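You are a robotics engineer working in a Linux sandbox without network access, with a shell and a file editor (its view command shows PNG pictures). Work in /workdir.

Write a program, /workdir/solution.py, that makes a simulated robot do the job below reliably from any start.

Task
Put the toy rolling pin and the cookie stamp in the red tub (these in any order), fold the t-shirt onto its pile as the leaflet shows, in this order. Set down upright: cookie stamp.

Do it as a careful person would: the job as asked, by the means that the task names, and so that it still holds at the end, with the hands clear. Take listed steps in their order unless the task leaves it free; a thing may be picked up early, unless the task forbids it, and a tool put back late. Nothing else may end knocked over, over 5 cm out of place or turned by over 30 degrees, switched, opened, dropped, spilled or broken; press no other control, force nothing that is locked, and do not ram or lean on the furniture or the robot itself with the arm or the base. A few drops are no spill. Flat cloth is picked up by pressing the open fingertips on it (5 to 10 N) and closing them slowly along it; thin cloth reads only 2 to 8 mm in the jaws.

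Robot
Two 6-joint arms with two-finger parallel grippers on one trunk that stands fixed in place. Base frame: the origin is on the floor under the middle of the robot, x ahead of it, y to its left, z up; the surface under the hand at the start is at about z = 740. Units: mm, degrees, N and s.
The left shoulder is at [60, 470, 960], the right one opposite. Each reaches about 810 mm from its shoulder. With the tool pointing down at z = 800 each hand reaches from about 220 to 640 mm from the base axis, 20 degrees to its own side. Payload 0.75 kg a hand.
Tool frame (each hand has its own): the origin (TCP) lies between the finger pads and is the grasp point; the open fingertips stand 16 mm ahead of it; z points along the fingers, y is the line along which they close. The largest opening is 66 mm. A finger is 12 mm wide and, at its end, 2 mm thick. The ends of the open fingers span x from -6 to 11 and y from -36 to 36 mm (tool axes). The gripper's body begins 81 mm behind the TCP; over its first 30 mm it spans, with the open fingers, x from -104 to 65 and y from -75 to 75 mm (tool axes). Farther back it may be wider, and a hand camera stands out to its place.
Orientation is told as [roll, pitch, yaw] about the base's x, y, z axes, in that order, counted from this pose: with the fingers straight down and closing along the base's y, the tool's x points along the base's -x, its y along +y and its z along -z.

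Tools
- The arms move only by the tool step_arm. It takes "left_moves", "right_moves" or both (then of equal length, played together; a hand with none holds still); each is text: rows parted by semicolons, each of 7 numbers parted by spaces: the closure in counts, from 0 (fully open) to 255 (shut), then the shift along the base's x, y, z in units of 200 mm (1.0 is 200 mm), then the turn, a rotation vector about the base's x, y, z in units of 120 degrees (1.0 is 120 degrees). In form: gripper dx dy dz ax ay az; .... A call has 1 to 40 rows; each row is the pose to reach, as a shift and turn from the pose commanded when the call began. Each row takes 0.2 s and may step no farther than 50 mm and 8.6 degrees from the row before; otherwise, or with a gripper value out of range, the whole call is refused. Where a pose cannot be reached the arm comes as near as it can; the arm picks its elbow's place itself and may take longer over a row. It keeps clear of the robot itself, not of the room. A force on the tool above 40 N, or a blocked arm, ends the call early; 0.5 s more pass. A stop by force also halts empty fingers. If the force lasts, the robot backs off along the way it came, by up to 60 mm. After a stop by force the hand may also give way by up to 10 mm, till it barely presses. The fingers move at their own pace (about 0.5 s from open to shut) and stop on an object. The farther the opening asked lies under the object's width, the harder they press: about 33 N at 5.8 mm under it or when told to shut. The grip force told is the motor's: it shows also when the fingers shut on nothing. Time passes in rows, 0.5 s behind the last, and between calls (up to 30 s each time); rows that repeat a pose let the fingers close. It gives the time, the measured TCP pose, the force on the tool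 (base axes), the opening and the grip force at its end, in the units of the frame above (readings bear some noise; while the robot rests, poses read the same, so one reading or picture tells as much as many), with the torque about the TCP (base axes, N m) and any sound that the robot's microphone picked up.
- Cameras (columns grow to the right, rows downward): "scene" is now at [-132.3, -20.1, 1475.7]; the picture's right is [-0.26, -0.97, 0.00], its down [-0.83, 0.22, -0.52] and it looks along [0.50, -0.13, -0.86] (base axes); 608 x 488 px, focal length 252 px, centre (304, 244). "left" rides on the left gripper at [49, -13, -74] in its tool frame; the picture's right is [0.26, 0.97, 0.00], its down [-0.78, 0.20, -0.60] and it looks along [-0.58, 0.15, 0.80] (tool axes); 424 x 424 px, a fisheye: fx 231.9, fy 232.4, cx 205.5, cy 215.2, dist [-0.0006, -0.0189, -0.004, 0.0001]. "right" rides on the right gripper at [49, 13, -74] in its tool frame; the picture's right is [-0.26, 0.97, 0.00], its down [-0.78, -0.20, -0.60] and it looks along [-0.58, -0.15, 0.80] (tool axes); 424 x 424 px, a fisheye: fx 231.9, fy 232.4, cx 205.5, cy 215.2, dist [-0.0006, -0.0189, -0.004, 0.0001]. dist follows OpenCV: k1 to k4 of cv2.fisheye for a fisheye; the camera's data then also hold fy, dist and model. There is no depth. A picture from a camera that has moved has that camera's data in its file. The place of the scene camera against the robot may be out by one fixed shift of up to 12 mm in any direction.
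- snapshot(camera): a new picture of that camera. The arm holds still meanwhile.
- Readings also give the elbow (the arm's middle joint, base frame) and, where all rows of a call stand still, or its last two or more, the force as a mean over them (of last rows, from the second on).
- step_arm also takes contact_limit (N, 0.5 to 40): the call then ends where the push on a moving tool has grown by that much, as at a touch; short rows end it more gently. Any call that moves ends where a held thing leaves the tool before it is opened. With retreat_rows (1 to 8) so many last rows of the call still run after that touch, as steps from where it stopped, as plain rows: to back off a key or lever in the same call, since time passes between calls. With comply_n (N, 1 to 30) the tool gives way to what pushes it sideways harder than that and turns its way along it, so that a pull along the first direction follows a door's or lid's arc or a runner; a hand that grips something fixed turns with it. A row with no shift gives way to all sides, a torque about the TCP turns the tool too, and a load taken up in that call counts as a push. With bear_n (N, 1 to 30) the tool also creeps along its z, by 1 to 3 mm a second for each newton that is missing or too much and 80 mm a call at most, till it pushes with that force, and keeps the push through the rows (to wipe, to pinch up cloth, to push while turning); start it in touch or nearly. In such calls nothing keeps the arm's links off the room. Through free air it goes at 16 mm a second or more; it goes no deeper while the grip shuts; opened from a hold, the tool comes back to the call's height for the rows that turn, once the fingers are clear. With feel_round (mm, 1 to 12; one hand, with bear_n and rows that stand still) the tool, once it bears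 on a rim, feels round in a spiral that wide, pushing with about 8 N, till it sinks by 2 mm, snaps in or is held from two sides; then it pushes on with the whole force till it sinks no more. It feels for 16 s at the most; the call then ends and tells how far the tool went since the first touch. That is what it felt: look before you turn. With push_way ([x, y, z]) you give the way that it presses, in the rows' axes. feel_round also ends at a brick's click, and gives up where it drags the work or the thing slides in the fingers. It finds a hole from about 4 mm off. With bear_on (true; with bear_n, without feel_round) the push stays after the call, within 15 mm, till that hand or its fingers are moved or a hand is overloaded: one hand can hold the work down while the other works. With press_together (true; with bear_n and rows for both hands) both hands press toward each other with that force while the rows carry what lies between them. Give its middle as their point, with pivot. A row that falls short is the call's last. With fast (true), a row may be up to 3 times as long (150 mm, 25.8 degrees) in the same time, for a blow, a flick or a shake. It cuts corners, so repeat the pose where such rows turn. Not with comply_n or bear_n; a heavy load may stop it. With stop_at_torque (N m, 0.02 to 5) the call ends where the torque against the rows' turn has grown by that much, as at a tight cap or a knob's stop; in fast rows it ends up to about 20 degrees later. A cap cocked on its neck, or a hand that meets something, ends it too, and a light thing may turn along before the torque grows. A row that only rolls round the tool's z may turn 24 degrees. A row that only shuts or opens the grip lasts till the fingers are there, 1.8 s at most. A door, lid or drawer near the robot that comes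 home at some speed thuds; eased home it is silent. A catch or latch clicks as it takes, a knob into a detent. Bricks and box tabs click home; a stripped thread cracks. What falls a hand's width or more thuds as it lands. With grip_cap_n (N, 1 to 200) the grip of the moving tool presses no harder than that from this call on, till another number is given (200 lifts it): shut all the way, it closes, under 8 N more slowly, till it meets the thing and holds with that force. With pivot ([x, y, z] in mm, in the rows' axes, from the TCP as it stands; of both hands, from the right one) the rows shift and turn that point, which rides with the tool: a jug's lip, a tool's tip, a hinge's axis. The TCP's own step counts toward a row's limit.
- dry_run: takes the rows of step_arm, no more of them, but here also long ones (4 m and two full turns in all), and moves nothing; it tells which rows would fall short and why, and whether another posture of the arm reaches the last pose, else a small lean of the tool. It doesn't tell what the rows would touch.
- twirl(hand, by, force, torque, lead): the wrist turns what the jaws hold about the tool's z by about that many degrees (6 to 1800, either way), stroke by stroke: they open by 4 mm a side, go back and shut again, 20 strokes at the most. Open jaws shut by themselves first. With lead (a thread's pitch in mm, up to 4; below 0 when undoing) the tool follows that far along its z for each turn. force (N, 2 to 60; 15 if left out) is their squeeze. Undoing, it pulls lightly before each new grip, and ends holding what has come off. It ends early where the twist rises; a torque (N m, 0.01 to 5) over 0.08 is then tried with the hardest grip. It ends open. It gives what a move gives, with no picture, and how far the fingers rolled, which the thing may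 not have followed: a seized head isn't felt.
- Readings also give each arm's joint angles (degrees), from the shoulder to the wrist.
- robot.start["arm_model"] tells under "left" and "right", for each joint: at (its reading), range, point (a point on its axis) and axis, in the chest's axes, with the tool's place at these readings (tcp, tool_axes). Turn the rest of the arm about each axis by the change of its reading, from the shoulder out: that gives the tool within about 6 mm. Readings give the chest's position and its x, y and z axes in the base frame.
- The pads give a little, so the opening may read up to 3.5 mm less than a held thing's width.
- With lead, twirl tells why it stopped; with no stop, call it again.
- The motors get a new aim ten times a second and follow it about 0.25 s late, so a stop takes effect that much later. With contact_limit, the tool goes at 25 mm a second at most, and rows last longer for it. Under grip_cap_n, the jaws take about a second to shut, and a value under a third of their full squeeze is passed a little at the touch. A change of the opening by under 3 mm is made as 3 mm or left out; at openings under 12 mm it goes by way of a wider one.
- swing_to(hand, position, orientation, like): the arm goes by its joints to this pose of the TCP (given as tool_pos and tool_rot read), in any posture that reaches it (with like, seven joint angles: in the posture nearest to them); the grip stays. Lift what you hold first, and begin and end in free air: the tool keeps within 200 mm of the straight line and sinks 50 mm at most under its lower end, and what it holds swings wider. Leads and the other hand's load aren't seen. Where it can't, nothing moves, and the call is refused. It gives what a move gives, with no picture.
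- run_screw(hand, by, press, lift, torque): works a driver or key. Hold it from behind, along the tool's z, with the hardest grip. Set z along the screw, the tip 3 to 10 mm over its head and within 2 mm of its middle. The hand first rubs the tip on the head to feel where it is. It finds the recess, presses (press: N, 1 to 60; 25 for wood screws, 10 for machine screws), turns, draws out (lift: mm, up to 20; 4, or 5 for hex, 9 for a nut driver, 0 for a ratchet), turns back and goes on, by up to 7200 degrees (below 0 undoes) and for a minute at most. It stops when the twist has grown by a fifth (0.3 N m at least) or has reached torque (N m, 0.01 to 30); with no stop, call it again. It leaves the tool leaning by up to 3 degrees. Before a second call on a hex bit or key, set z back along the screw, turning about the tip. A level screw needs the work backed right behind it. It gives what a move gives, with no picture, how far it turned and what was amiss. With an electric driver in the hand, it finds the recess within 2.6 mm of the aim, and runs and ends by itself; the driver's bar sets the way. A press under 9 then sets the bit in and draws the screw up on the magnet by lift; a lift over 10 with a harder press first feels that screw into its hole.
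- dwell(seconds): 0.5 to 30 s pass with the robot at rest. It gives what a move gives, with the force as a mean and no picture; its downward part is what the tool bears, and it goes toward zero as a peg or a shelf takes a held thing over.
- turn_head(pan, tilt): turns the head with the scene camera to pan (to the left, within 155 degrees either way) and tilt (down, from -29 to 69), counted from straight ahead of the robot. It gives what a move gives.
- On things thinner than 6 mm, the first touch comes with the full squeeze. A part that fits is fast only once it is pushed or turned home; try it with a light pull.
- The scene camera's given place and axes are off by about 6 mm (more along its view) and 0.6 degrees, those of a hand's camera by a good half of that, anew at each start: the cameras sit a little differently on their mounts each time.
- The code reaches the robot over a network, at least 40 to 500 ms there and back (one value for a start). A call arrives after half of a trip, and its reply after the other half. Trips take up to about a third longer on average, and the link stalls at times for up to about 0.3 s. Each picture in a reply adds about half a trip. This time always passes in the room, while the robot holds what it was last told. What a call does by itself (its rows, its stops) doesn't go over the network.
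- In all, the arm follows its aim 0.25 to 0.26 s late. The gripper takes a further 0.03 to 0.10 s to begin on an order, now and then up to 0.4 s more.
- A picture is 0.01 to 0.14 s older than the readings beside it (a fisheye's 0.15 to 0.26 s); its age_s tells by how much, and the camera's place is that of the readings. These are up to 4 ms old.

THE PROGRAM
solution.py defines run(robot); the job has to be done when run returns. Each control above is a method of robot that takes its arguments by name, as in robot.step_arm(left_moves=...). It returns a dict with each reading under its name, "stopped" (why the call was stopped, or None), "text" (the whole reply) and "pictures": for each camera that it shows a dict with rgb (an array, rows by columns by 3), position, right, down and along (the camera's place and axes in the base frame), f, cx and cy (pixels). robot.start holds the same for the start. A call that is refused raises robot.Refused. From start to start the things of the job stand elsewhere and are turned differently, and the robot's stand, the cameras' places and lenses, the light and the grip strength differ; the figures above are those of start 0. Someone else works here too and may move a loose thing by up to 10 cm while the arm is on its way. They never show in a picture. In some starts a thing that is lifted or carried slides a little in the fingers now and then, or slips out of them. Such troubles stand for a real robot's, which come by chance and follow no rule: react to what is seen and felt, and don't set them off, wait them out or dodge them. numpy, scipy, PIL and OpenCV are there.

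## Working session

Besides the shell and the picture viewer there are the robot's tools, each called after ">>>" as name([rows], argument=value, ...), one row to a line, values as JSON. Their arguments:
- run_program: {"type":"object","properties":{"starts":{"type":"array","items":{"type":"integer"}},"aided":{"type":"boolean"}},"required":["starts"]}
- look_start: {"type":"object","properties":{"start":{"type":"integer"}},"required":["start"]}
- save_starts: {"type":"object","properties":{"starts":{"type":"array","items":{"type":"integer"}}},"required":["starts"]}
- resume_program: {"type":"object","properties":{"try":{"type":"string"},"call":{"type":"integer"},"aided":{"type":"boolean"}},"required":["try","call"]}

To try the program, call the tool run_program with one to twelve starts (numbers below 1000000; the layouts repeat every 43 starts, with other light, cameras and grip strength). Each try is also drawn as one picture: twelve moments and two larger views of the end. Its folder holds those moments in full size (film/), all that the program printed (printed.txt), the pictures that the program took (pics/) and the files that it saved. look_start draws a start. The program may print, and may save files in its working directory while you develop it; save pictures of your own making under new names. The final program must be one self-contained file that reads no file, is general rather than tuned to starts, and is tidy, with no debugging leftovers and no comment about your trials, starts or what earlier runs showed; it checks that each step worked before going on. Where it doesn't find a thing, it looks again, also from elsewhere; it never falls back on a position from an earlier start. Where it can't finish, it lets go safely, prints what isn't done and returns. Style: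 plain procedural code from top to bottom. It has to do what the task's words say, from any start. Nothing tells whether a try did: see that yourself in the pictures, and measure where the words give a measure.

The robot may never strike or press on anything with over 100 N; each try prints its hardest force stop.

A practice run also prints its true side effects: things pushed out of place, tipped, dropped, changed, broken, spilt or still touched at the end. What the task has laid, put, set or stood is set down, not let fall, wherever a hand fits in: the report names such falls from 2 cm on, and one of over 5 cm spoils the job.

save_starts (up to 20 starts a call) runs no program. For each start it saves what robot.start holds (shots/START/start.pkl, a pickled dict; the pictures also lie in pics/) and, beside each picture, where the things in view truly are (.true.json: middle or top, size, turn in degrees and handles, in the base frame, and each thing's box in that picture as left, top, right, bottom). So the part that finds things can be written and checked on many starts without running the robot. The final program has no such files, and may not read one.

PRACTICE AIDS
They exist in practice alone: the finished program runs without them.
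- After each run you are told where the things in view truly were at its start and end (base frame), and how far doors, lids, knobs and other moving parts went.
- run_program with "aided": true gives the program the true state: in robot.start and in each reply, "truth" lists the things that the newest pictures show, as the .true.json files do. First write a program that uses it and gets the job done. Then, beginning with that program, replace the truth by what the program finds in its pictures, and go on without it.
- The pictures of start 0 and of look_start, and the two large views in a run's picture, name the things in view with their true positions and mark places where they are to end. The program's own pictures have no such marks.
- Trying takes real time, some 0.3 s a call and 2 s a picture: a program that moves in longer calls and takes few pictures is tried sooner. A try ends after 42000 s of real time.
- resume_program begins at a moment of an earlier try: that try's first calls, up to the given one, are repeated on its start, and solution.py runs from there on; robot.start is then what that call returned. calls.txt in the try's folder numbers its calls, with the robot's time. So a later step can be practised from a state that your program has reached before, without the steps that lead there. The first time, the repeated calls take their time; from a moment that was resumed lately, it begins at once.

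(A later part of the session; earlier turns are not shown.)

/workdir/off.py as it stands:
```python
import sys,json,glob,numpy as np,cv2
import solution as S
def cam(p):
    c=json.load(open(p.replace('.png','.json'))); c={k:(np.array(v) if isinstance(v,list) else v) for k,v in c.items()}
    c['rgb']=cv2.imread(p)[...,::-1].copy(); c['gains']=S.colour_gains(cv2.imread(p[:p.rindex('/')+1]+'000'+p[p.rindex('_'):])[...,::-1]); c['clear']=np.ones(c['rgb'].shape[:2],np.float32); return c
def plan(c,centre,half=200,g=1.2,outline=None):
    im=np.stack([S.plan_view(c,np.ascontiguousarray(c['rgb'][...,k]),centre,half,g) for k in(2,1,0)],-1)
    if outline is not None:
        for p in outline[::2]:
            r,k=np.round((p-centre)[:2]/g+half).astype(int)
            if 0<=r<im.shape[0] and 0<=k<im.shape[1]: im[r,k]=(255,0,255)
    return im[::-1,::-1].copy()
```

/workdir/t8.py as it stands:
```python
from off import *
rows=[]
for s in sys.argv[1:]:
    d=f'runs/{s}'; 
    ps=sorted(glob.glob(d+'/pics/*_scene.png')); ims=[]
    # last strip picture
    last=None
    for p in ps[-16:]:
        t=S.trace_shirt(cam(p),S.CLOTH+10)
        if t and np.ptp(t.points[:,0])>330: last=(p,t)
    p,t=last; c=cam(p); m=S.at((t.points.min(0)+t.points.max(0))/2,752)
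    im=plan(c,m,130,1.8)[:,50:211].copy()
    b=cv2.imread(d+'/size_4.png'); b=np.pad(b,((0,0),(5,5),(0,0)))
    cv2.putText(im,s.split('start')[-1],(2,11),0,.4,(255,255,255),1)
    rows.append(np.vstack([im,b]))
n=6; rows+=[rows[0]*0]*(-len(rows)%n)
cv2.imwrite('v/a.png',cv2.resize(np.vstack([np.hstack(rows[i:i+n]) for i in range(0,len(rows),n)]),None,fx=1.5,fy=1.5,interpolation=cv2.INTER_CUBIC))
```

>>> run_program(starts=[336,316,331,285,265,35,30,39,268,322,340,305], aided=true)

```text
start 336: the program ran to its end; ended at 359 s after 163 calls; force stops 1, the hardest at 40 N; side effects: none; picture: runs/134_start336/film.png
truly, at the start (base frame, mm): toy rolling pin middle [277.0, 52.0, 756.0], turned -84.0 degrees; kid tub top [455.0, 160.0, 744.0], turned -90.0 degrees; cookie stamp middle [387.0, 19.0, 771.0], turned -101.0 degrees; teal t-shirt middle [455.0, -190.0, 742.0], its own corners (two of the hem, then the upper outer ends) [[237.0, -57.0, 742.0], [264.0, -357.0, 743.0], [576.0, -410.0, 743.0], [536.0, 49.0, 743.0]], the middle of its top edge [634.0, -174.0, 742.0], 100% lying open; red tub middle [455.0, 160.0, 762.0], turned -90.0 degrees
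truly, at the end (base frame, mm): toy rolling pin middle [458.0, 144.0, 760.0], turned 3.0 degrees; kid tub top [456.0, 156.0, 744.0], turned -90.0 degrees; cookie stamp middle [388.0, 171.0, 775.0], turned -89.0 degrees; teal t-shirt middle [378.0, -499.0, 793.0], its own corners (two of the hem, then the upper outer ends) [[463.0, -474.0, 790.0], [444.0, -546.0, 792.0], [432.0, -510.0, 786.0], [438.0, -531.0, 793.0]], the middle of its top edge [475.0, -477.0, 785.0], 29% lying open; folded yellow t-shirt middle [379.0, -496.0, 770.0], turned -87.0 degrees; hexagon cake middle [295.0, 560.0, 758.0], turned -90.0 degrees; jam tart middle [315.0, -765.0, 750.0], turned -90.0 degrees; folded pink t-shirt middle [384.0, -498.0, 750.0], turned -87.0 degrees; chocolate brownie middle [405.0, -765.0, 751.0], turned -95.0 degrees; honey bun middle [315.0, -850.0, 752.0], turned -90.0 degrees; cake square middle [405.0, -850.0, 752.0], turned -86.0 degrees; t-shirt leaflet middle [649.0, -695.0, 873.0], turned -85.0 degrees; red tub middle [456.0, 156.0, 762.0], turned -90.0 degrees; white pastry box inner wall middle [390.0, -952.0, 741.0], turned to 0.0 degrees (shut 90.0, open 0.0); white pastry box wall top middle [390.0, -979.0, 741.0], turned to -0.0 degrees (shut 90.0, open 0.0)
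truly, parts that move: white pastry box inner wall turns from 90 (shut) to 0 (open) degrees: 0 at the start, 0 to 0 on the way, 0 at the end; white pastry box wall top turns from 90 (shut) to 0 (open) degrees: -0 at the start, -0 to -0 on the way, -0 at the end; white pastry box front wall turns from 90 (shut) to 0 (open) degrees: -0 at the start, -0 to -0 on the way, -0 at the end

start 316: the program ran to its end; ended at 285 s after 143 calls; force stops 0; side effects: none; picture: runs/134_start316/film.png
truly, at the start (base frame, mm): toy rolling pin middle [323.0, 146.0, 756.0], turned -106.0 degrees; kid tub top [505.0, 210.0, 744.0], turned -90.0 degrees; cookie stamp middle [461.0, 61.0, 771.0], turned -70.0 degrees; teal t-shirt middle [505.0, -140.0, 742.0], its own corners (two of the hem, then the upper outer ends) [[287.0, -7.0, 742.0], [314.0, -307.0, 743.0], [626.0, -360.0, 743.0], [586.0, 99.0, 743.0]], the middle of its top edge [684.0, -124.0, 742.0], 100% lying open; red tub middle [505.0, 210.0, 762.0], turned -90.0 degrees; folded yellow t-shirt middle [399.0, -442.0, 770.0], turned -89.0 degrees; folded pink t-shirt middle [405.0, -437.0, 750.0], turned -91.0 degrees
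truly, at the end (base frame, mm): toy rolling pin middle [499.0, 191.0, 760.0], turned 5.0 degrees; kid tub top [505.0, 203.0, 744.0], turned -89.0 degrees; cookie stamp middle [438.0, 221.0, 775.0], turned -58.0 degrees; teal t-shirt middle [396.0, -447.0, 794.0], its own corners (two of the hem, then the upper outer ends) [[487.0, -425.0, 791.0], [464.0, -482.0, 788.0], [447.0, -484.0, 796.0], [436.0, -499.0, 804.0]], the middle of its top edge [492.0, -436.0, 786.0], 28% lying open; jam tart middle [365.0, -715.0, 750.0], turned -90.0 degrees; hexagon cake middle [345.0, 610.0, 758.0], turned -90.0 degrees; chocolate brownie middle [455.0, -715.0, 751.0], turned -95.0 degrees; folded yellow t-shirt middle [403.0, -442.0, 770.0], turned -90.0 degrees; honey bun middle [365.0, -800.0, 752.0], turned -90.0 degrees; folded pink t-shirt middle [409.0, -446.0, 750.0], turned -90.0 degrees; cake square middle [455.0, -800.0, 752.0], turned -86.0 degrees; hexagon cake middle [345.0, 700.0, 758.0], turned -90.0 degrees; red tub middle [505.0, 203.0, 762.0], turned -89.0 degrees; white pastry box inner wall middle [440.0, -902.0, 741.0], turned to 0.0 degrees (shut 90.0, open 0.0); low wooden block middle [450.0, 720.0, 753.0], turned -90.0 degrees; t-shirt leaflet middle [682.0, -642.0, 873.0], turned -98.0 degrees
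truly, parts that move: white pastry box inner wall turns from 90 (shut) to 0 (open) degrees: 0 at the start, 0 to 0 on the way, 0 at the end; white pastry box right front ear turns from 90 (shut) to 0 (open) degrees: -0 at the start, -0 to -0 on the way, -0 at the end; white pastry box wall top turns from 90 (shut) to 0 (open) degrees: -0 at the start, -0 to -0 on the way, -0 at the end; white pastry box front wall turns from 90 (shut) to 0 (open) degrees: -0 at the start, -0 to -0 on the way, -0 at the end

start 331: the program ran to its end; ended at 462 s after 192 calls; force stops 0; side effects: none; picture: runs/134_start331/film.png
truly, at the start (base frame, mm): toy rolling pin middle [324.0, 22.0, 756.0], turned -90.0 degrees; kid tub top [505.0, 110.0, 744.0], turned -90.0 degrees; cookie stamp middle [452.0, -21.0, 771.0], turned -122.0 degrees; teal t-shirt middle [505.0, -240.0, 742.0], its own corners (two of the hem, then the upper outer ends) [[287.0, -107.0, 742.0], [314.0, -407.0, 743.0], [626.0, -460.0, 743.0], [586.0, -1.0, 743.0]], the middle of its top edge [684.0, -224.0, 742.0], 100% lying open; red tub middle [505.0, 110.0, 762.0], turned -90.0 degrees
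truly, at the end (base frame, mm): toy rolling pin middle [510.0, 92.0, 760.0], turned 4.0 degrees; kid tub top [506.0, 106.0, 744.0], turned -90.0 degrees; cookie stamp middle [441.0, 121.0, 775.0], turned -113.0 degrees; teal t-shirt middle [426.0, -658.0, 790.0], its own corners (two of the hem, then the upper outer ends) [[514.0, -611.0, 784.0], [525.0, -708.0, 785.0], [491.0, -683.0, 788.0], [479.0, -679.0, 792.0]], the middle of its top edge [517.0, -622.0, 786.0], 31% lying open; folded yellow t-shirt middle [425.0, -646.0, 770.0], turned -76.0 degrees; hexagon cake middle [345.0, 510.0, 758.0], turned -90.0 degrees; folded pink t-shirt middle [439.0, -643.0, 750.0], turned -76.0 degrees; hexagon cake middle [345.0, 600.0, 758.0], turned -90.0 degrees; jam tart middle [365.0, -815.0, 750.0], turned -90.0 degrees; low wooden block middle [450.0, 620.0, 753.0], turned -90.0 degrees; chocolate brownie middle [455.0, -815.0, 751.0], turned -95.0 degrees; honey bun middle [365.0, -900.0, 752.0], turned -90.0 degrees; cake square middle [455.0, -900.0, 752.0], turned -86.0 degrees; t-shirt leaflet middle [681.0, -720.0, 873.0], turned -89.0 degrees
truly, parts that move: white pastry box inner wall turns from 90 (shut) to 0 (open) degrees: 0 at the start, 0 to 0 on the way, 0 at the end; white pastry box wall top turns from 90 (shut) to 0 (open) degrees: -0 at the start, -0 to -0 on the way, -0 at the end; white pastry box front wall turns from 90 (shut) to 0 (open) degrees: -0 at the start, -0 to -0 on the way, -0 at the end

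start 285: the program ran to its end; ended at 399 s after 184 calls; force stops 0; side effects: none; picture: runs/134_start285/film.png
truly, at the start (base frame, mm): toy rolling pin middle [357.0, 127.0, 756.0], turned -95.0 degrees; kid tub top [555.0, 160.0, 744.0], turned -90.0 degrees; cookie stamp middle [508.0, 2.0, 771.0], turned -89.0 degrees; teal t-shirt middle [555.0, -190.0, 742.0], its own corners (two of the hem, then the upper outer ends) [[337.0, -57.0, 742.0], [364.0, -357.0, 743.0], [676.0, -410.0, 743.0], [636.0, 49.0, 743.0]], the middle of its top edge [734.0, -174.0, 742.0], 100% lying open; red tub middle [555.0, 160.0, 762.0], turned -90.0 degrees
truly, at the end (base frame, mm): toy rolling pin middle [538.0, 140.0, 760.0], turned 6.0 degrees; kid tub top [555.0, 154.0, 744.0], turned -90.0 degrees; cookie stamp middle [489.0, 174.0, 775.0], turned -77.0 degrees; teal t-shirt middle [522.0, -555.0, 792.0], its own corners (two of the hem, then the upper outer ends) [[591.0, -472.0, 793.0], [636.0, -553.0, 791.0], [536.0, -528.0, 786.0], [587.0, -559.0, 792.0]], the middle of its top edge [610.0, -532.0, 792.0], 29% lying open; hexagon cake middle [395.0, 560.0, 758.0], turned -90.0 degrees; jam tart middle [415.0, -765.0, 750.0], turned -90.0 degrees; folded yellow t-shirt middle [524.0, -559.0, 770.0], turned -61.0 degrees; hexagon cake middle [395.0, 650.0, 758.0], turned -90.0 degrees; folded pink t-shirt middle [529.0, -559.0, 750.0], turned -61.0 degrees; chocolate brownie middle [505.0, -765.0, 751.0], turned -95.0 degrees; honey bun middle [415.0, -850.0, 752.0], turned -90.0 degrees; cake square middle [505.0, -850.0, 752.0], turned -86.0 degrees; low wooden block middle [500.0, 670.0, 753.0], turned -90.0 degrees; white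 pastry box inner wall middle [490.0, -952.0, 741.0], turned to 0.0 degrees (shut 90.0, open 0.0)
truly, parts that move: white pastry box inner wall turns from 90 (shut) to 0 (open) degrees: 0 at the start, 0 to 0 on the way, 0 at the end; white pastry box front wall turns from 90 (shut) to 0 (open) degrees: -0 at the start, -0 to -0 on the way, -0 at the end

start 265: the program ran to its end; ended at 324 s after 156 calls; force stops 0; side effects: none; picture: runs/134_start265/film.png
truly, at the start (base frame, mm): toy rolling pin middle [317.0, 130.0, 756.0], turned -86.0 degrees; kid tub top [505.0, 210.0, 744.0], turned -90.0 degrees; cookie stamp middle [448.0, 100.0, 771.0], turned -117.0 degrees; teal t-shirt middle [505.0, -140.0, 742.0], its own corners (two of the hem, then the upper outer ends) [[287.0, -7.0, 742.0], [314.0, -307.0, 743.0], [626.0, -360.0, 743.0], [586.0, 99.0, 743.0]], the middle of its top edge [684.0, -124.0, 742.0], 100% lying open; red tub middle [505.0, 210.0, 762.0], turned -90.0 degrees
truly, at the end (base frame, mm): toy rolling pin middle [487.0, 187.0, 760.0], turned 13.0 degrees; kid tub top [505.0, 202.0, 744.0], turned -89.0 degrees; cookie stamp middle [444.0, 218.0, 775.0], turned -106.0 degrees; teal t-shirt middle [435.0, -526.0, 792.0], its own corners (two of the hem, then the upper outer ends) [[503.0, -523.0, 793.0], [496.0, -592.0, 786.0], [486.0, -546.0, 787.0], [495.0, -569.0, 790.0]], the middle of its top edge [531.0, -548.0, 776.0], 30% lying open; jam tart middle [365.0, -715.0, 750.0], turned -90.0 degrees; folded yellow t-shirt middle [429.0, -526.0, 770.0], turned -109.0 degrees; folded pink t-shirt middle [431.0, -532.0, 750.0], turned -108.0 degrees; chocolate brownie middle [455.0, -715.0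, 751.0], turned -95.0 degrees; hexagon cake middle [345.0, 610.0, 758.0], turned -90.0 degrees; honey bun middle [365.0, -800.0, 752.0], turned -90.0 degrees; cake square middle [455.0, -800.0, 752.0], turned -86.0 degrees; hexagon cake middle [345.0, 700.0, 758.0], turned -90.0 degrees; birthday candle middle [474.0, 670.0, 775.0], turned -90.0 degrees; red tub middle [505.0, 202.0, 762.0], turned -89.0 degrees; white pastry box inner wall middle [440.0, -902.0, 741.0], turned to 0.0 degrees (shut 90.0, open 0.0); birthday candle middle [474.0, 720.0, 775.0], turned -90.0 degrees
truly, parts that move: white pastry box inner wall turns from 90 (shut) to 0 (open) degrees: 0 at the start, 0 to 0 on the way, 0 at the end; white pastry box right front ear turns from 90 (shut) to 0 (open) degrees: -0 at the start, -0 to -0 on the way, -0 at the end; white pastry box wall top turns from 90 (shut) to 0 (open) degrees: -0 at the start, -0 to -0 on the way, -0 at the end; white pastry box front wall turns from 90 (shut) to 0 (open) degrees: -0 at the start, -0 to -0 on the way, -0 at the end

start 35: the program ran to its end; ended at 314 s after 158 calls; force stops 0; side effects: none; picture: runs/134_start35/film.png
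truly, at the start (base frame, mm): toy rolling pin middle [277.0, 52.0, 756.0], turned -84.0 degrees; kid tub top [455.0, 160.0, 744.0], turned -90.0 degrees; cookie stamp middle [387.0, 19.0, 771.0], turned -101.0 degrees; teal t-shirt middle [455.0, -189.0, 742.0], its own corners (two of the hem, then the upper outer ends) [[237.0, -57.0, 742.0], [264.0, -357.0, 743.0], [576.0, -410.0, 743.0], [535.0, 49.0, 743.0]], the middle of its top edge [634.0, -174.0, 742.0], 100% lying open; red tub middle [455.0, 160.0, 762.0], turned -90.0 degrees; folded yellow t-shirt middle [370.0, -506.0, 770.0], turned -83.0 degrees
truly, at the end (base frame, mm): toy rolling pin middle [455.0, 145.0, 760.0], turned 4.0 degrees; kid tub top [456.0, 158.0, 744.0], turned -90.0 degrees; cookie stamp middle [391.0, 179.0, 775.0], turned -87.0 degrees; teal t-shirt middle [380.0, -500.0, 792.0], its own corners (two of the hem, then the upper outer ends) [[459.0, -463.0, 788.0], [479.0, -531.0, 787.0], [418.0, -487.0, 788.0], [430.0, -531.0, 795.0]], the middle of its top edge [469.0, -478.0, 787.0], 29% lying open; folded yellow t-shirt middle [375.0, -495.0, 770.0], turned -84.0 degrees; hexagon cake middle [295.0, 560.0, 758.0], turned -90.0 degrees; jam tart middle [315.0, -765.0, 750.0], turned -90.0 degrees; folded pink t-shirt middle [380.0, -495.0, 750.0], turned -85.0 degrees; chocolate brownie middle [405.0, -765.0, 751.0], turned -95.0 degrees; birthday candle middle [424.0, 620.0, 775.0], turned -90.0 degrees; hexagon cake middle [295.0, 650.0, 758.0], turned -90.0 degrees; honey bun middle [315.0, -850.0, 752.0], turned -90.0 degrees; birthday candle middle [424.0, 670.0, 775.0], turned -90.0 degrees; cake square middle [405.0, -850.0, 752.0], turned -86.0 degrees; low wooden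 block middle [400.0, 670.0, 753.0], turned -90.0 degrees; t-shirt leaflet middle [650.0, -695.0, 873.0], turned -85.0 degrees
truly, parts that move: white pastry box inner wall turns from 90 (shut) to 0 (open) degrees: 0 at the start, 0 to 0 on the way, 0 at the end; white pastry box wall top turns from 90 (shut) to 0 (open) degrees: -0 at the start, -0 to -0 on the way, -0 at the end

start 30: the program ran to its end; ended at 403 s after 171 calls; force stops 1, the hardest at 40 N; side effects: none; picture: runs/134_start30/film.png
truly, at the start (base frame, mm): toy rolling pin middle [324.0, 22.0, 756.0], turned -90.0 degrees; kid tub top [505.0, 110.0, 744.0], turned -90.0 degrees; cookie stamp middle [452.0, -21.0, 771.0], turned -122.0 degrees; teal t-shirt middle [505.0, -239.0, 742.0], its own corners (two of the hem, then the upper outer ends) [[287.0, -107.0, 742.0], [314.0, -407.0, 743.0], [626.0, -460.0, 743.0], [586.0, -1.0, 743.0]], the middle of its top edge [684.0, -224.0, 742.0], 100% lying open; red tub middle [505.0, 110.0, 762.0], turned -90.0 degrees
truly, at the end (base frame, mm): toy rolling pin middle [503.0, 93.0, 760.0], turned 4.0 degrees; kid tub top [506.0, 103.0, 744.0], turned -89.0 degrees; cookie stamp middle [436.0, 120.0, 775.0], turned -111.0 degrees; teal t-shirt middle [426.0, -629.0, 791.0], its own corners (two of the hem, then the upper outer ends) [[509.0, -585.0, 787.0], [509.0, -670.0, 792.0], [493.0, -641.0, 790.0], [479.0, -649.0, 796.0]], the middle of its top edge [518.0, -586.0, 799.0], 31% lying open; folded yellow t-shirt middle [422.0, -640.0, 770.0], turned -72.0 degrees; hexagon cake middle [345.0, 510.0, 758.0], turned -90.0 degrees; folded pink t-shirt middle [428.0, -635.0, 750.0], turned -75.0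 degrees; hexagon cake middle [345.0, 600.0, 758.0], turned -90.0 degrees; jam tart middle [365.0, -815.0, 750.0], turned -90.0 degrees; birthday candle middle [474.0, 620.0, 775.0], turned -90.0 degrees; low wooden block middle [450.0, 620.0, 753.0], turned -90.0 degrees; chocolate brownie middle [455.0, -815.0, 751.0], turned -95.0 degrees; honey bun middle [365.0, -900.0, 752.0], turned -90.0 degrees; cake square middle [455.0, -900.0, 752.0], turned -86.0 degrees; t-shirt leaflet middle [681.0, -720.0, 873.0], turned -89.0 degrees
truly, parts that move: white pastry box inner wall turns from 90 (shut) to 0 (open) degrees: 0 at the start, 0 to 0 on the way, 0 at the end; white pastry box front wall turns from 90 (shut) to 0 (open) degrees: -0 at the start, -0 to -0 on the way, -0 at the end; white pastry box right front ear turns from 90 (shut) to 0 (open) degrees: -0 at the start, -0 to -0 on the way, -0 at the end

start 39: the program ran to its end; ended at 356 s after 154 calls; force stops 0; side effects: none; picture: runs/134_start39/film.png
truly, at the start (base frame, mm): toy rolling pin middle [277.0, 60.0, 756.0], turned -106.0 degrees; kid tub top [455.0, 160.0, 744.0], turned -90.0 degrees; cookie stamp middle [389.0, 29.0, 771.0], turned -90.0 degrees; teal t-shirt middle [455.0, -190.0, 742.0], its own corners (two of the hem, then the upper outer ends) [[237.0, -57.0, 742.0], [264.0, -357.0, 743.0], [576.0, -410.0, 743.0], [536.0, 49.0, 743.0]], the middle of its top edge [634.0, -174.0, 742.0], 100% lying open; red tub middle [455.0, 160.0, 762.0], turned -90.0 degrees
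truly, at the end (base frame, mm): toy rolling pin middle [450.0, 146.0, 760.0], turned 4.0 degrees; kid tub top [456.0, 154.0, 744.0], turned -90.0 degrees; cookie stamp middle [387.0, 176.0, 775.0], turned -78.0 degrees; teal t-shirt middle [361.0, -523.0, 792.0], its own corners (two of the hem, then the upper outer ends) [[447.0, -512.0, 790.0], [440.0, -533.0, 790.0], [408.0, -506.0, 797.0], [419.0, -548.0, 799.0]], the middle of its top edge [457.0, -498.0, 788.0], 29% lying open; folded yellow t-shirt middle [367.0, -525.0, 770.0], turned -80.0 degrees; hexagon cake middle [295.0, 560.0, 758.0], turned -90.0 degrees; folded pink t-shirt middle [371.0, -523.0, 750.0], turned -81.0 degrees; jam tart middle [315.0, -765.0, 750.0], turned -90.0 degrees; chocolate brownie middle [405.0, -765.0, 751.0], turned -95.0 degrees; birthday candle middle [424.0, 620.0, 775.0], turned -90.0 degrees; hexagon cake middle [295.0, 650.0, 758.0], turned -90.0 degrees; honey bun middle [315.0, -850.0, 752.0], turned -90.0 degrees; birthday candle middle [424.0, 670.0, 775.0], turned -90.0 degrees; cake square middle [405.0, -850.0, 752.0], turned -86.0 degrees; low wooden block middle [400.0, 670.0, 753.0], turned -90.0 degrees; t-shirt leaflet middle [655.0, -658.0, 873.0], turned -81.0 degrees
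truly, parts that move: white pastry box inner wall turns from 90 (shut) to 0 (open) degrees: 0 at the start, 0 to 0 on the way, 0 at the end; white pastry box wall top turns from 90 (shut) to 0 (open) degrees: -0 at the start, -0 to -0 on the way, -0 at the end

start 268: the program ran to its end; ended at 363 s after 165 calls; force stops 0; side effects: none; picture: runs/134_start268/film.png
truly, at the start (base frame, mm): toy rolling pin middle [327.0, 166.0, 756.0], turned 119.0 degrees; kid tub top [505.0, 160.0, 744.0], turned -90.0 degrees; cookie stamp middle [368.0, 19.0, 771.0], turned -51.0 degrees; teal t-shirt middle [505.0, -190.0, 742.0], its own corners (two of the hem, then the upper outer ends) [[287.0, -57.0, 742.0], [314.0, -357.0, 743.0], [626.0, -410.0, 743.0], [586.0, 49.0, 743.0]], the middle of its top edge [684.0, -174.0, 742.0], 100% lying open; red tub middle [505.0, 160.0, 762.0], turned -90.0 degrees
truly, at the end (base frame, mm): toy rolling pin middle [517.0, 145.0, 760.0], turned -176.0 degrees; kid tub top [505.0, 156.0, 744.0], turned -89.0 degrees; cookie stamp middle [439.0, 175.0, 775.0], turned -30.0 degrees; teal t-shirt middle [404.0, -572.0, 793.0], its own corners (two of the hem, then the upper outer ends) [[478.0, -559.0, 786.0], [479.0, -587.0, 789.0], [432.0, -567.0, 794.0], [456.0, -620.0, 800.0]], the middle of its top edge [502.0, -562.0, 783.0], 27% lying open; folded yellow t-shirt middle [414.0, -579.0, 770.0], turned -89.0 degrees; folded pink t-shirt middle [419.0, -582.0, 750.0], turned -89.0 degrees; hexagon cake middle [345.0, 560.0, 758.0], turned -90.0 degrees; jam tart middle [365.0, -765.0, 750.0], turned -90.0 degrees; chocolate brownie middle [455.0, -765.0, 751.0], turned -95.0 degrees;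 hexagon cake middle [345.0, 650.0, 758.0], turned -90.0 degrees; honey bun middle [365.0, -850.0, 752.0], turned -90.0 degrees; cake square middle [455.0, -850.0, 752.0], turned -86.0 degrees; low wooden block middle [450.0, 670.0, 753.0], turned -90.0 degrees; red tub middle [505.0, 156.0, 762.0], turned -89.0 degrees; white pastry box inner wall middle [440.0, -952.0, 741.0], turned to 0.0 degrees (shut 90.0, open 0.0); t-shirt leaflet middle [706.0, -704.0, 873.0], turned -86.0 degrees
truly, parts that move: white pastry box inner wall turns from 90 (shut) to 0 (open) degrees: 0 at the start, 0 to 0 on the way, 0 at the end; white pastry box wall top turns from 90 (shut) to 0 (open) degrees: -0 at the start, -0 to -0 on the way, -0 at the end; white pastry box front wall turns from 90 (shut) to 0 (open) degrees: -0 at the start, -0 to -0 on the way, -0 at the end

start 322: the program ran to its end; ended at 398 s after 181 calls; force stops 0; side effects: none; picture: runs/134_start322/film.png
truly, at the start (base frame, mm): toy rolling pin middle [382.0, 135.0, 756.0], turned -76.0 degrees; kid tub top [555.0, 110.0, 744.0], turned -90.0 degrees; cookie stamp middle [438.0, 3.0, 771.0], turned -82.0 degrees; teal t-shirt middle [555.0, -240.0, 742.0], its own corners (two of the hem, then the upper outer ends) [[337.0, -107.0, 742.0], [364.0, -407.0, 743.0], [676.0, -460.0, 743.0], [636.0, -1.0, 743.0]], the middle of its top edge [734.0, -224.0, 742.0], 100% lying open; red tub middle [555.0, 110.0, 762.0], turned -90.0 degrees; folded yellow t-shirt middle [495.0, -591.0, 770.0], turned -112.0 degrees
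truly, at the end (base frame, mm): toy rolling pin middle [564.0, 97.0, 760.0], turned 4.0 degrees; kid tub top [556.0, 106.0, 744.0], turned -90.0 degrees; cookie stamp middle [492.0, 127.0, 775.0], turned -69.0 degrees; teal t-shirt middle [488.0, -598.0, 791.0], its own corners (two of the hem, then the upper outer ends) [[593.0, -597.0, 788.0], [559.0, -654.0, 787.0], [528.0, -603.0, 786.0], [517.0, -639.0, 797.0]], the middle of its top edge [581.0, -622.0, 787.0], 29% lying open; hexagon cake middle [395.0, 510.0, 758.0], turned -90.0 degrees; folded yellow t-shirt middle [499.0, -588.0, 770.0], turned -102.0 degrees; hexagon cake middle [395.0, 600.0, 758.0], turned -90.0 degrees; folded pink t-shirt middle [502.0, -593.0, 750.0], turned -102.0 degrees; jam tart middle [415.0, -815.0, 750.0], turned -90.0 degrees; low wooden block middle [500.0, 620.0, 753.0], turned -90.0 degrees; chocolate brownie middle [505.0, -815.0, 751.0], turned -95.0 degrees; honey bun middle [415.0, -900.0, 752.0], turned -90.0 degrees; cake square middle [505.0, -900.0, 752.0], turned -86.0 degrees
truly, parts that move: white pastry box inner wall turns from 90 (shut) to 0 (open) degrees: 0 at the start, 0 to 0 on the way, 0 at the end; white pastry box wall top turns from 90 (shut) to 0 (open) degrees: -0 at the start, -0 to -0 on the way, -0 at the end; white pastry box front wall turns from 90 (shut) to 0 (open) degrees: -0 at the start, -0 to -0 on the way, -0 at the end

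start 340: the program ran to its end; ended at 327 s after 159 calls; force stops 0; side effects: none; picture: runs/134_start340/film.png
truly, at the start (base frame, mm): toy rolling pin middle [277.0, 60.0, 756.0], turned -106.0 degrees; kid tub top [455.0, 160.0, 744.0], turned -90.0 degrees; cookie stamp middle [389.0, 29.0, 771.0], turned -90.0 degrees; teal t-shirt middle [455.0, -189.0, 742.0], its own corners (two of the hem, then the upper outer ends) [[237.0, -57.0, 742.0], [264.0, -357.0, 743.0], [576.0, -410.0, 743.0], [535.0, 49.0, 743.0]], the middle of its top edge [634.0, -174.0, 742.0], 100% lying open; red tub middle [455.0, 160.0, 762.0], turned -90.0 degrees; folded yellow t-shirt middle [366.0, -531.0, 770.0], turned -79.0 degrees; folded pink t-shirt middle [371.0, -521.0, 750.0], turned -81.0 degrees
truly, at the end (base frame, mm): toy rolling pin middle [457.0, 145.0, 760.0], turned 4.0 degrees; kid tub top [456.0, 153.0, 744.0], turned -90.0 degrees; cookie stamp middle [389.0, 171.0, 775.0], turned -79.0 degrees; teal t-shirt middle [375.0, -519.0, 792.0], its own corners (two of the hem, then the upper outer ends) [[457.0, -485.0, 786.0], [482.0, -551.0, 789.0], [411.0, -495.0, 790.0], [423.0, -555.0, 797.0]], the middle of its top edge [461.0, -488.0, 788.0], 27% lying open; folded yellow t-shirt middle [374.0, -515.0, 770.0], turned -81.0 degrees; folded pink t-shirt middle [378.0, -515.0, 750.0], turned -81.0 degrees; hexagon cake middle [295.0, 560.0, 758.0], turned -90.0 degrees; jam tart middle [315.0, -765.0, 750.0], turned -90.0 degrees; chocolate brownie middle [405.0, -765.0, 751.0], turned -95.0 degrees; birthday candle middle [424.0, 620.0, 775.0], turned -90.0 degrees; hexagon cake middle [295.0, 650.0, 758.0], turned -90.0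 degrees; honey bun middle [315.0, -850.0, 752.0], turned -90.0 degrees; cake square middle [405.0, -850.0, 752.0], turned -86.0 degrees; birthday candle middle [424.0, 670.0, 775.0], turned -90.0 degrees; low wooden block middle [400.0, 670.0, 753.0], turned -90.0 degrees; t-shirt leaflet middle [655.0, -658.0, 873.0], turned -81.0 degrees
truly, parts that move: white pastry box inner wall turns from 90 (shut) to 0 (open) degrees: 0 at the start, 0 to 0 on the way, 0 at the end; white pastry box wall top turns from 90 (shut) to 0 (open) degrees: -0 at the start, -0 to -0 on the way, -0 at the end

start 305: the program ran to its end; ended at 349 s after 157 calls; force stops 0; side effects: none; picture: runs/134_start305/film.png
truly, at the start (base frame, mm): toy rolling pin middle [311.0, 80.0, 756.0], turned -94.0 degrees; kid tub top [505.0, 110.0, 744.0], turned -90.0 degrees; cookie stamp middle [308.0, -57.0, 771.0], turned -105.0 degrees; teal t-shirt middle [505.0, -240.0, 742.0], its own corners (two of the hem, then the upper outer ends) [[287.0, -107.0, 742.0], [314.0, -407.0, 743.0], [626.0, -460.0, 743.0], [586.0, -1.0, 743.0]], the middle of its top edge [684.0, -224.0, 742.0], 100% lying open; red tub middle [505.0, 110.0, 762.0], turned -90.0 degrees; folded yellow t-shirt middle [398.0, -610.0, 770.0], turned -95.0 degrees; folded pink t-shirt middle [403.0, -606.0, 750.0], turned -98.0 degrees
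truly, at the end (base frame, mm): toy rolling pin middle [510.0, 96.0, 760.0], turned 5.0 degrees; kid tub top [507.0, 108.0, 744.0], turned -90.0 degrees; cookie stamp middle [440.0, 131.0, 775.0], turned -81.0 degrees; teal t-shirt middle [404.0, -599.0, 794.0], its own corners (two of the hem, then the upper outer ends) [[485.0, -596.0, 783.0], [477.0, -640.0, 788.0], [429.0, -624.0, 787.0], [432.0, -659.0, 800.0]], the middle of its top edge [498.0, -614.0, 783.0], 26% lying open; folded yellow t-shirt middle [413.0, -605.0, 770.0], turned -99.0 degrees; hexagon cake middle [345.0, 510.0, 758.0], turned -90.0 degrees; folded pink t-shirt middle [416.0, -610.0, 750.0], turned -99.0 degrees; hexagon cake middle [345.0, 600.0, 758.0], turned -90.0 degrees; jam tart middle [365.0, -815.0, 750.0], turned -90.0 degrees; chocolate brownie middle [455.0, -815.0, 751.0], turned -95.0 degrees; low wooden block middle [450.0, 620.0, 753.0], turned -90.0 degrees; honey bun middle [365.0, -900.0, 752.0], turned -90.0 degrees; t-shirt leaflet middle [649.0, -698.0, 873.0], turned -91.0 degrees; cake square middle [455.0, -900.0, 752.0], turned -86.0 degrees
truly, parts that move: white pastry box inner wall turns from 90 (shut) to 0 (open) degrees: 0 at the start, 0 to 0 on the way, 0 at the end; white pastry box wall top turns from 90 (shut) to 0 (open) degrees: -0 at the start, -0 to -0 on the way, -0 at the end; white pastry box front wall turns from 90 (shut) to 0 (open) degrees: -0 at the start, -0 to -0 on the way, -0 at the end
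```

```bash
cd /workdir; python3 t8.py $(cd runs; ls -d 134_*); for d in runs/134_*; do echo -n "${d#*start} "; grep -h "S 4" $d/log.txt | cut -c10-140; cat $d/printed.txt; done; grep -h -B3 -A2 '!!' runs/134_*/log.txt | cut -c1-200
```

```text
265  rect 196 196 5 u [-91,108] v [-96,99] top 809 neck [104,12] cor [[-76,-90],[92,-91],[92,102],[-87,77]]
268  rect 202 169 3 u [-107,96] v [-81,91] top 812 neck [88,15] cor [[-88,87],[-95,-75],[89,-71],[85,94]]
285  rect 199 189 -6 u [-99,104] v [-89,105] top 817 neck [88,-18] cor [[-75,92],[-92,-70],[95,-78],[91,80]]
30  rect 199 197 -1 u [-86,114] v [-84,115] top 811 neck [108,22] cor [[-78,103],[-83,-62],[69,-100],[94,97]]
305  rect 205 163 -2 u [-113,97] v [-79,87] top 815 neck [85,4] cor [[-105,-68],[83,-68],[90,83],[-83,85]]
316  rect 201 176 -2 u [-110,94] v [-96,80] top 813 neck [89,6] cor [[-99,-80],[82,-89],[91,80],[-89,76]]
322  rect 197 188 -8 u [-109,98] v [-112,80] top 808 neck [87,-16] cor [[-102,-84],[65,-108],[100,56],[-81,81]]
331  rect 202 200 -1 u [-87,117] v [-97,101] top 808 neck [95,1] cor [[-84,76],[-95,-94],[69,-111],[88,82]]
336  rect 199 188 2 u [-101,98] v [-98,93] top 813 neck [97,14] cor [[-81,74],[-89,-88],[85,-84],[89,96]]
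340  rect 198 180 6 u [-96,108] v [-83,102] top 820 neck [90,13] cor [[-88,69],[-77,-90],[97,-63],[77,93]]
35  rect 199 194 3 u [-94,107] v [-92,102] top 811 neck [95,7] cor [[-87,69],[-78,-88],[98,-79],[83,91]]
39  rect 202 186 0 u [-94,108] v [-82,104] top 808 neck [93,11] cor [[-92,80],[-89,-83],[84,-72],[83,94]]
  M42 #157 search<find [420,-629,795] 18 d [2,22] fit 0.82
#158 376 [1547] push_pile<steer_pile r [407,-499,793,-72,9,-29] e [0,0,3] F [0,1,2] w 65.9 q [12,18,0,126,-43,44,124] 
#159 378 [1548] feel_down<push_pile r [407,-499,748,-72,9,-29] e [-2,1,0] F [-13,1,24] w 65.9 q [13,27,0,126,-50,39,134] 
#160 380 [1550] push_pile<steer_pile r [411,-512,860,-74,8,-29] e [11,-7,-111] F [0,-1,4] w 65.8 q [8,27,0,125,-53,36,133] !! stopped in row 6 (right hand): the force on the tool passed its limit at 4
  N push -90 [420,-629,768] 18 to [422,-651,768] 16 goal [421,-653,768] 16
#161 383 [1552] park<search r [300,-620,980,0,0,0] e [-6,-1,-3] F [0,0,-4] w 65.9 q [-32,-14,0,119,2,75,-27] 
--
#103 214 [879] feel_down<push_pile r [402,-395,748,97,-2,15] e [-2,0,-3] F [1,1,3] w 65.6 q [3,25,0,121,24,37,-112] 
#104 215 [880] feel_down<push_pile r [402,-395,744,97,-2,15] e [-3,0,-3] F [-4,0,7] w 65.6 q [3,26,0,121,25,37,-112] 
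#105 216 [881] feel_down<push_pile r [402,-395,740,97,-2,15] e [-3,-1,1] F [-8,-3,19] w 66.0 q [3,26,0,121,25,37,-112] 
#106 218 [883] push_pile<steer_pile r [417,-366,852,103,-3,15] e [-8,14,-111] F [8,5,2] w 64.9 q [10,28,0,117,24,37,-108] !! stopped in row 8 (right hand): the force on the tool passed its limit at 40
  N push 90 [373,-280,768] 7 to [375,-247,768] 13 goal [383,-244,768] 13
#107 222 [886] park<search r [300,-620,980,0,0,0] e [-4,-7,-5] F [0,-1,-4] w 65.6 q [-35,-12,0,117,0,76,-33] 
```

View /workdir/v/a.png

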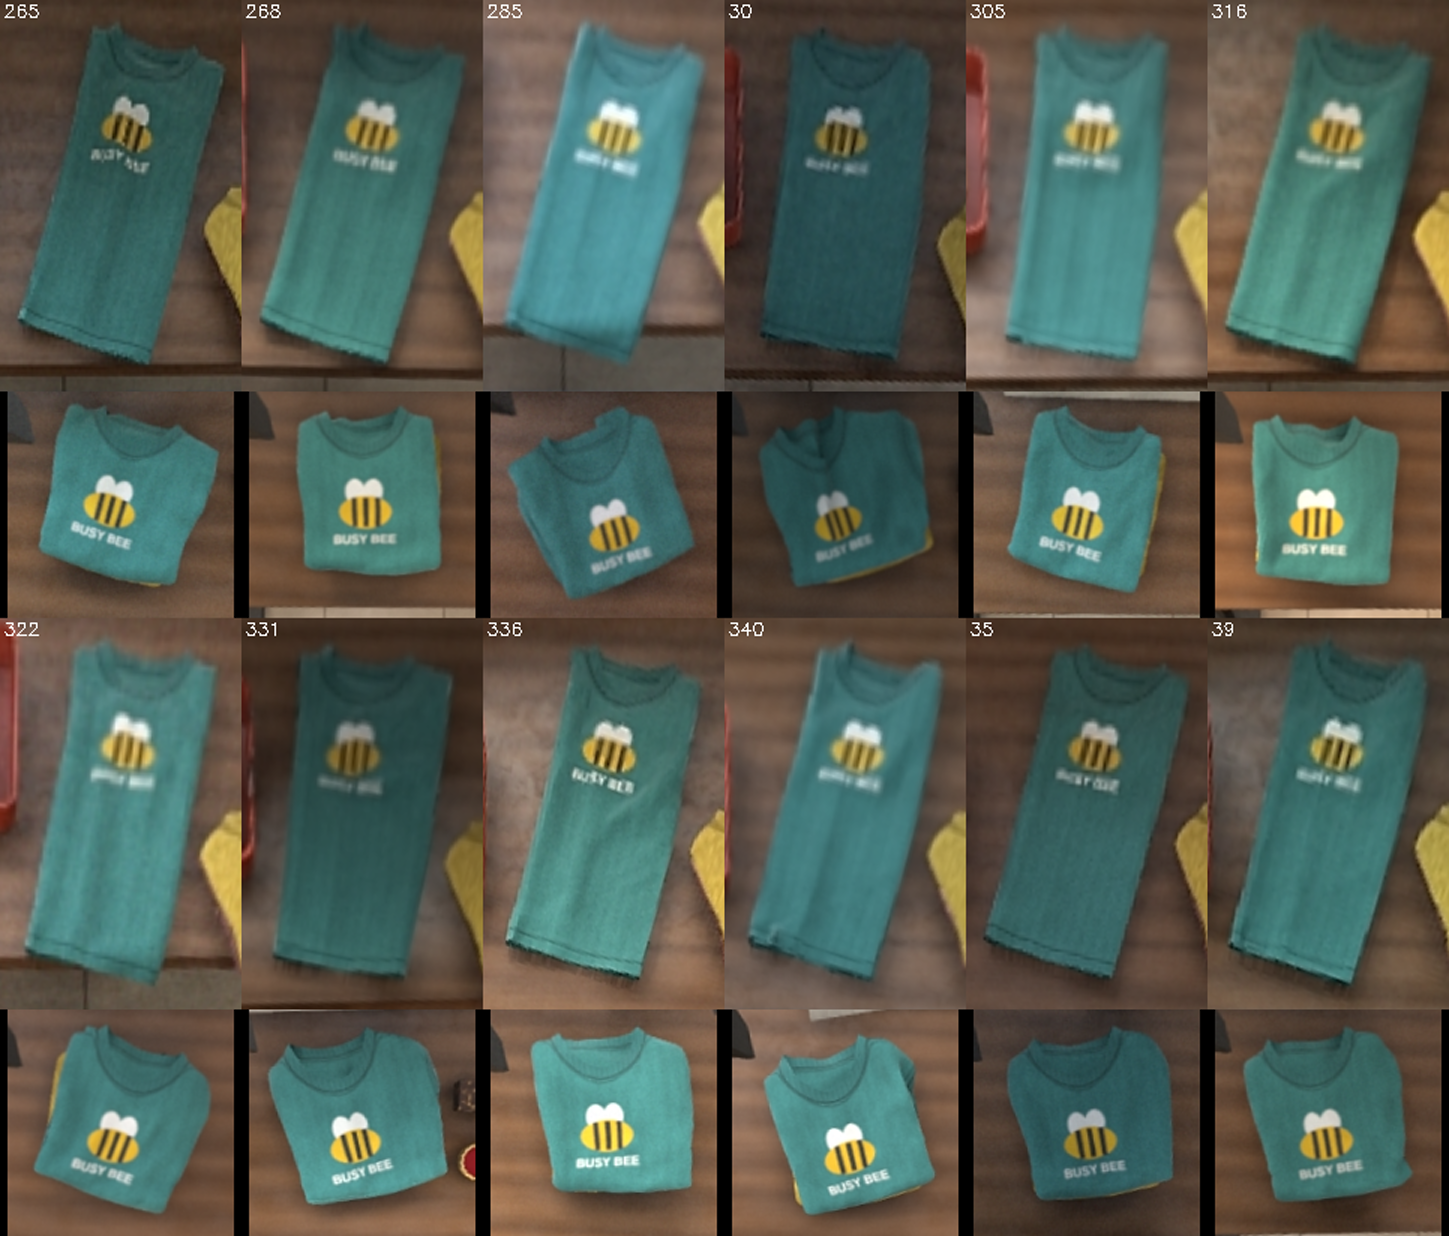

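```bash
cd /workdir && for d in runs/134_*; do echo -n "${d#*start} "; grep -h "N held" $d/log.txt | tail -1 | tr '\n' ' ';  grep -h "N folded" $d/log.txt | tail -1 | tr '\n' ' '; grep -h "pinch<fold_onto" $d/log.txt | sed 's/.* w \([0-9.]*\).*/\1/' | tr '\n' ' '; grep -h "S 3" $d/log.txt | cut -c10-70| tr '\n' ' '; grep -c "square_up<fold_shirt r" $d/log.txt;  done; echo; for d in runs/133_*; do echo -n "${d#*start} "; grep -h "N held" $d/log.txt | tail -1 | tr '\n' ' ';  grep -h "N folded" $d/log.txt | tail -1 | tr '\n' ' '; grep -h "pinch<fold_onto" $d/log.txt | sed 's/.* w \([0-9.]*\).*/\1/' | tr '\n' ' '; grep -h "S 3" $d/log.txt | cut -c10-70| tr '\n' ' '; grep -c "square_up<fold_shirt r" $d/log.txt;  done; python3 -c "
import cv2,numpy as np
ims=[np.vstack([cv2.imread(f'runs/134_start{s}/size_{k}.png') for k in (3,4)]) for s in (30,331,340,35,39,265,285,322)]
cv2.imwrite('v/a.png',cv2.resize(np.hstack(ims),None,fx=1.2,fy=1.2))"
```

```text
265   N held 0 155 151   N folded -14 160 384   ! near pinch<fold_onto_pile 0 8 160 [2,2] 7.3 7.0  rect 192 200 6 u [-93,105] v [-94,109] top 815 neck [100,17] 2
268   N held 0 156 157   N folded -14 163 387 7.0 7.0  rect 196 169 1 u [-103,94] v [-84,87] top 820 neck [82,18] c 0
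285   N held 0 155 155   N folded -14 162 384 6.1 7.2  rect 201 184 -5 u [-87,112] v [-92,104] top 819 neck [94,-16 0
30   N held 0 161 165   N folded -7 170 380 7.2 6.6  rect 202 196 -4 u [-91,109] v [-97,106] top 822 neck [106,17 0
305   N held 0 154 153   N folded -6 160 387 5.7 7.6  rect 192 164 -4 u [-106,94] v [-78,90] top 821 neck [83,7] c 0
316   N held 0 157 161   N folded -14 164 387 7.5 7.4  rect 198 174 -1 u [-108,91] v [-94,79] top 819 neck [87,9] c 0
322   N held 0 159 160   N folded -10 167 396 7.1 7.1  rect 190 185 -7 u [-101,100] v [-110,83] top 819 neck [87,-1 0
331   N held 0 165 167   N folded -7 173 382 6.6 6.5  rect 196 212 -2 u [-93,104] v [-109,103] top 819 neck [96,4] 3
336   N held 0 155 153   N folded -12 163 378 7.1 7.8  rect 193 194 0 u [-99,94] v [-99,95] top 822 neck [95,16] co 0
340   N held 0 155 154   N folded -14 159 386   ! near pinch<fold_onto_pile 0 8 159 [2,2] 7.5 8.4  rect 197 180 6 u [-96,109] v [-90,95] top 829 neck [89,13] c 0
35   N held 0 155 160   N folded -15 161 378 6.8 6.8  rect 194 194 2 u [-90,106] v [-95,100] top 818 neck [96,8] c 0
39   N held 0 159 164   N folded -13 164 396 6.2 6.5  rect 199 187 0 u [-97,102] v [-85,102] top 814 neck [93,8] c 0

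302   N held 0 151 153   N folded -15 154 374   ! near pinch<fold_onto_pile 7 8 153 [2,2] 5.4 5.0   ! near pinch<fold_onto_pile 3 5 153 [2,2] 58.0 57.8 7.2 6.8  rect 196 180 -1 u [-108,89] v [-94,86] top 821 neck [85,3] c 0
304   N held 0 154 160   N folded -16 159 389   ! near pinch<fold_onto_pile 0 8 160 [2,2] 6.8 6.5  rect 194 183 -6 u [-107,100] v [-96,87] top 815 neck [78,3]  0
305   N held 0 161 148   N folded -5 163 379 6.9 7.6  rect 193 181 -2 u [-105,91] v [-92,90] top 819 neck [92,8] c 0
307   N held 0 158 150   N folded -13 155 383   ! near pinch<fold_onto_pile 0 8 151 [2,2] 5.3 6.2   ! near pinch<fold_onto_pile 0 5 151 [2,2] 58.3   ! near pinch<fold_onto_pile 7 8 156 [2,2] 6.5  rect 195 167 7 u [-112,93] v [-82,93] top 822 neck [91,11] c 0
309   N held 0 161 148   N folded -13 156 385   ! near pinch<fold_onto_pile 0 8 152 [2,2] 7.0 8.5  rect 195 169 0 u [-100,95] v [-72,97] top 822 neck [77,9] co 0
313   N held 0 155 149   N folded -12 160 383   ! near pinch<fold_onto_pile 0 8 160 [2,2] 7.3 8.2  rect 196 172 -1 u [-111,87] v [-90,81] top 817 neck [92,12]  0
316   N held 0 149 149   N folded -14 154 392   ! near pinch<fold_onto_pile 0 8 151 [2,2] 8.1 5.1   ! near pinch<fold_onto_pile 0 5 151 [2,2] 58.1   ! near pinch<fold_onto_pile 7 8 158 [2,2] 6.5  rect 203 159 -11 u [-127,88] v [-89,86] top 823 neck [83,-23 0
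319   N held 0 151 148   N folded -13 152 387   ! near pinch<fold_onto_pile 0 8 151 [2,2] 6.9 6.9  rect 207 165 1 u [-106,101] v [-70,95] top 825 neck [80,-10] 0
322   N held 0 154 152   N folded -11 158 395   ! near pinch<fold_onto_pile 0 8 159 [2,2] 6.0 7.8  rect 196 165 -7 u [-110,84] v [-90,87] top 821 neck [79,-19] 0
331   N held 0 156 153   N folded -7 158 387   ! near pinch<fold_onto_pile 0 8 157 [2,2] 7.0 6.6  rect 198 176 0 u [-94,105] v [-82,94] top 813 neck [93,-4] c 0
336   N held 0 156 156   N folded -14 163 389 5.8 6.5  rect 197 198 1 u [-103,94] v [-104,94] top 816 neck [93,30]  0
340   N held 0 146 150   N folded -14 150 387   ! near pinch<fold_onto_pile 0 8 151 [2,2] 7.8 6.1  rect 199 160 3 u [-97,101] v [-77,87] top 825 neck [85,-7] c 0
```

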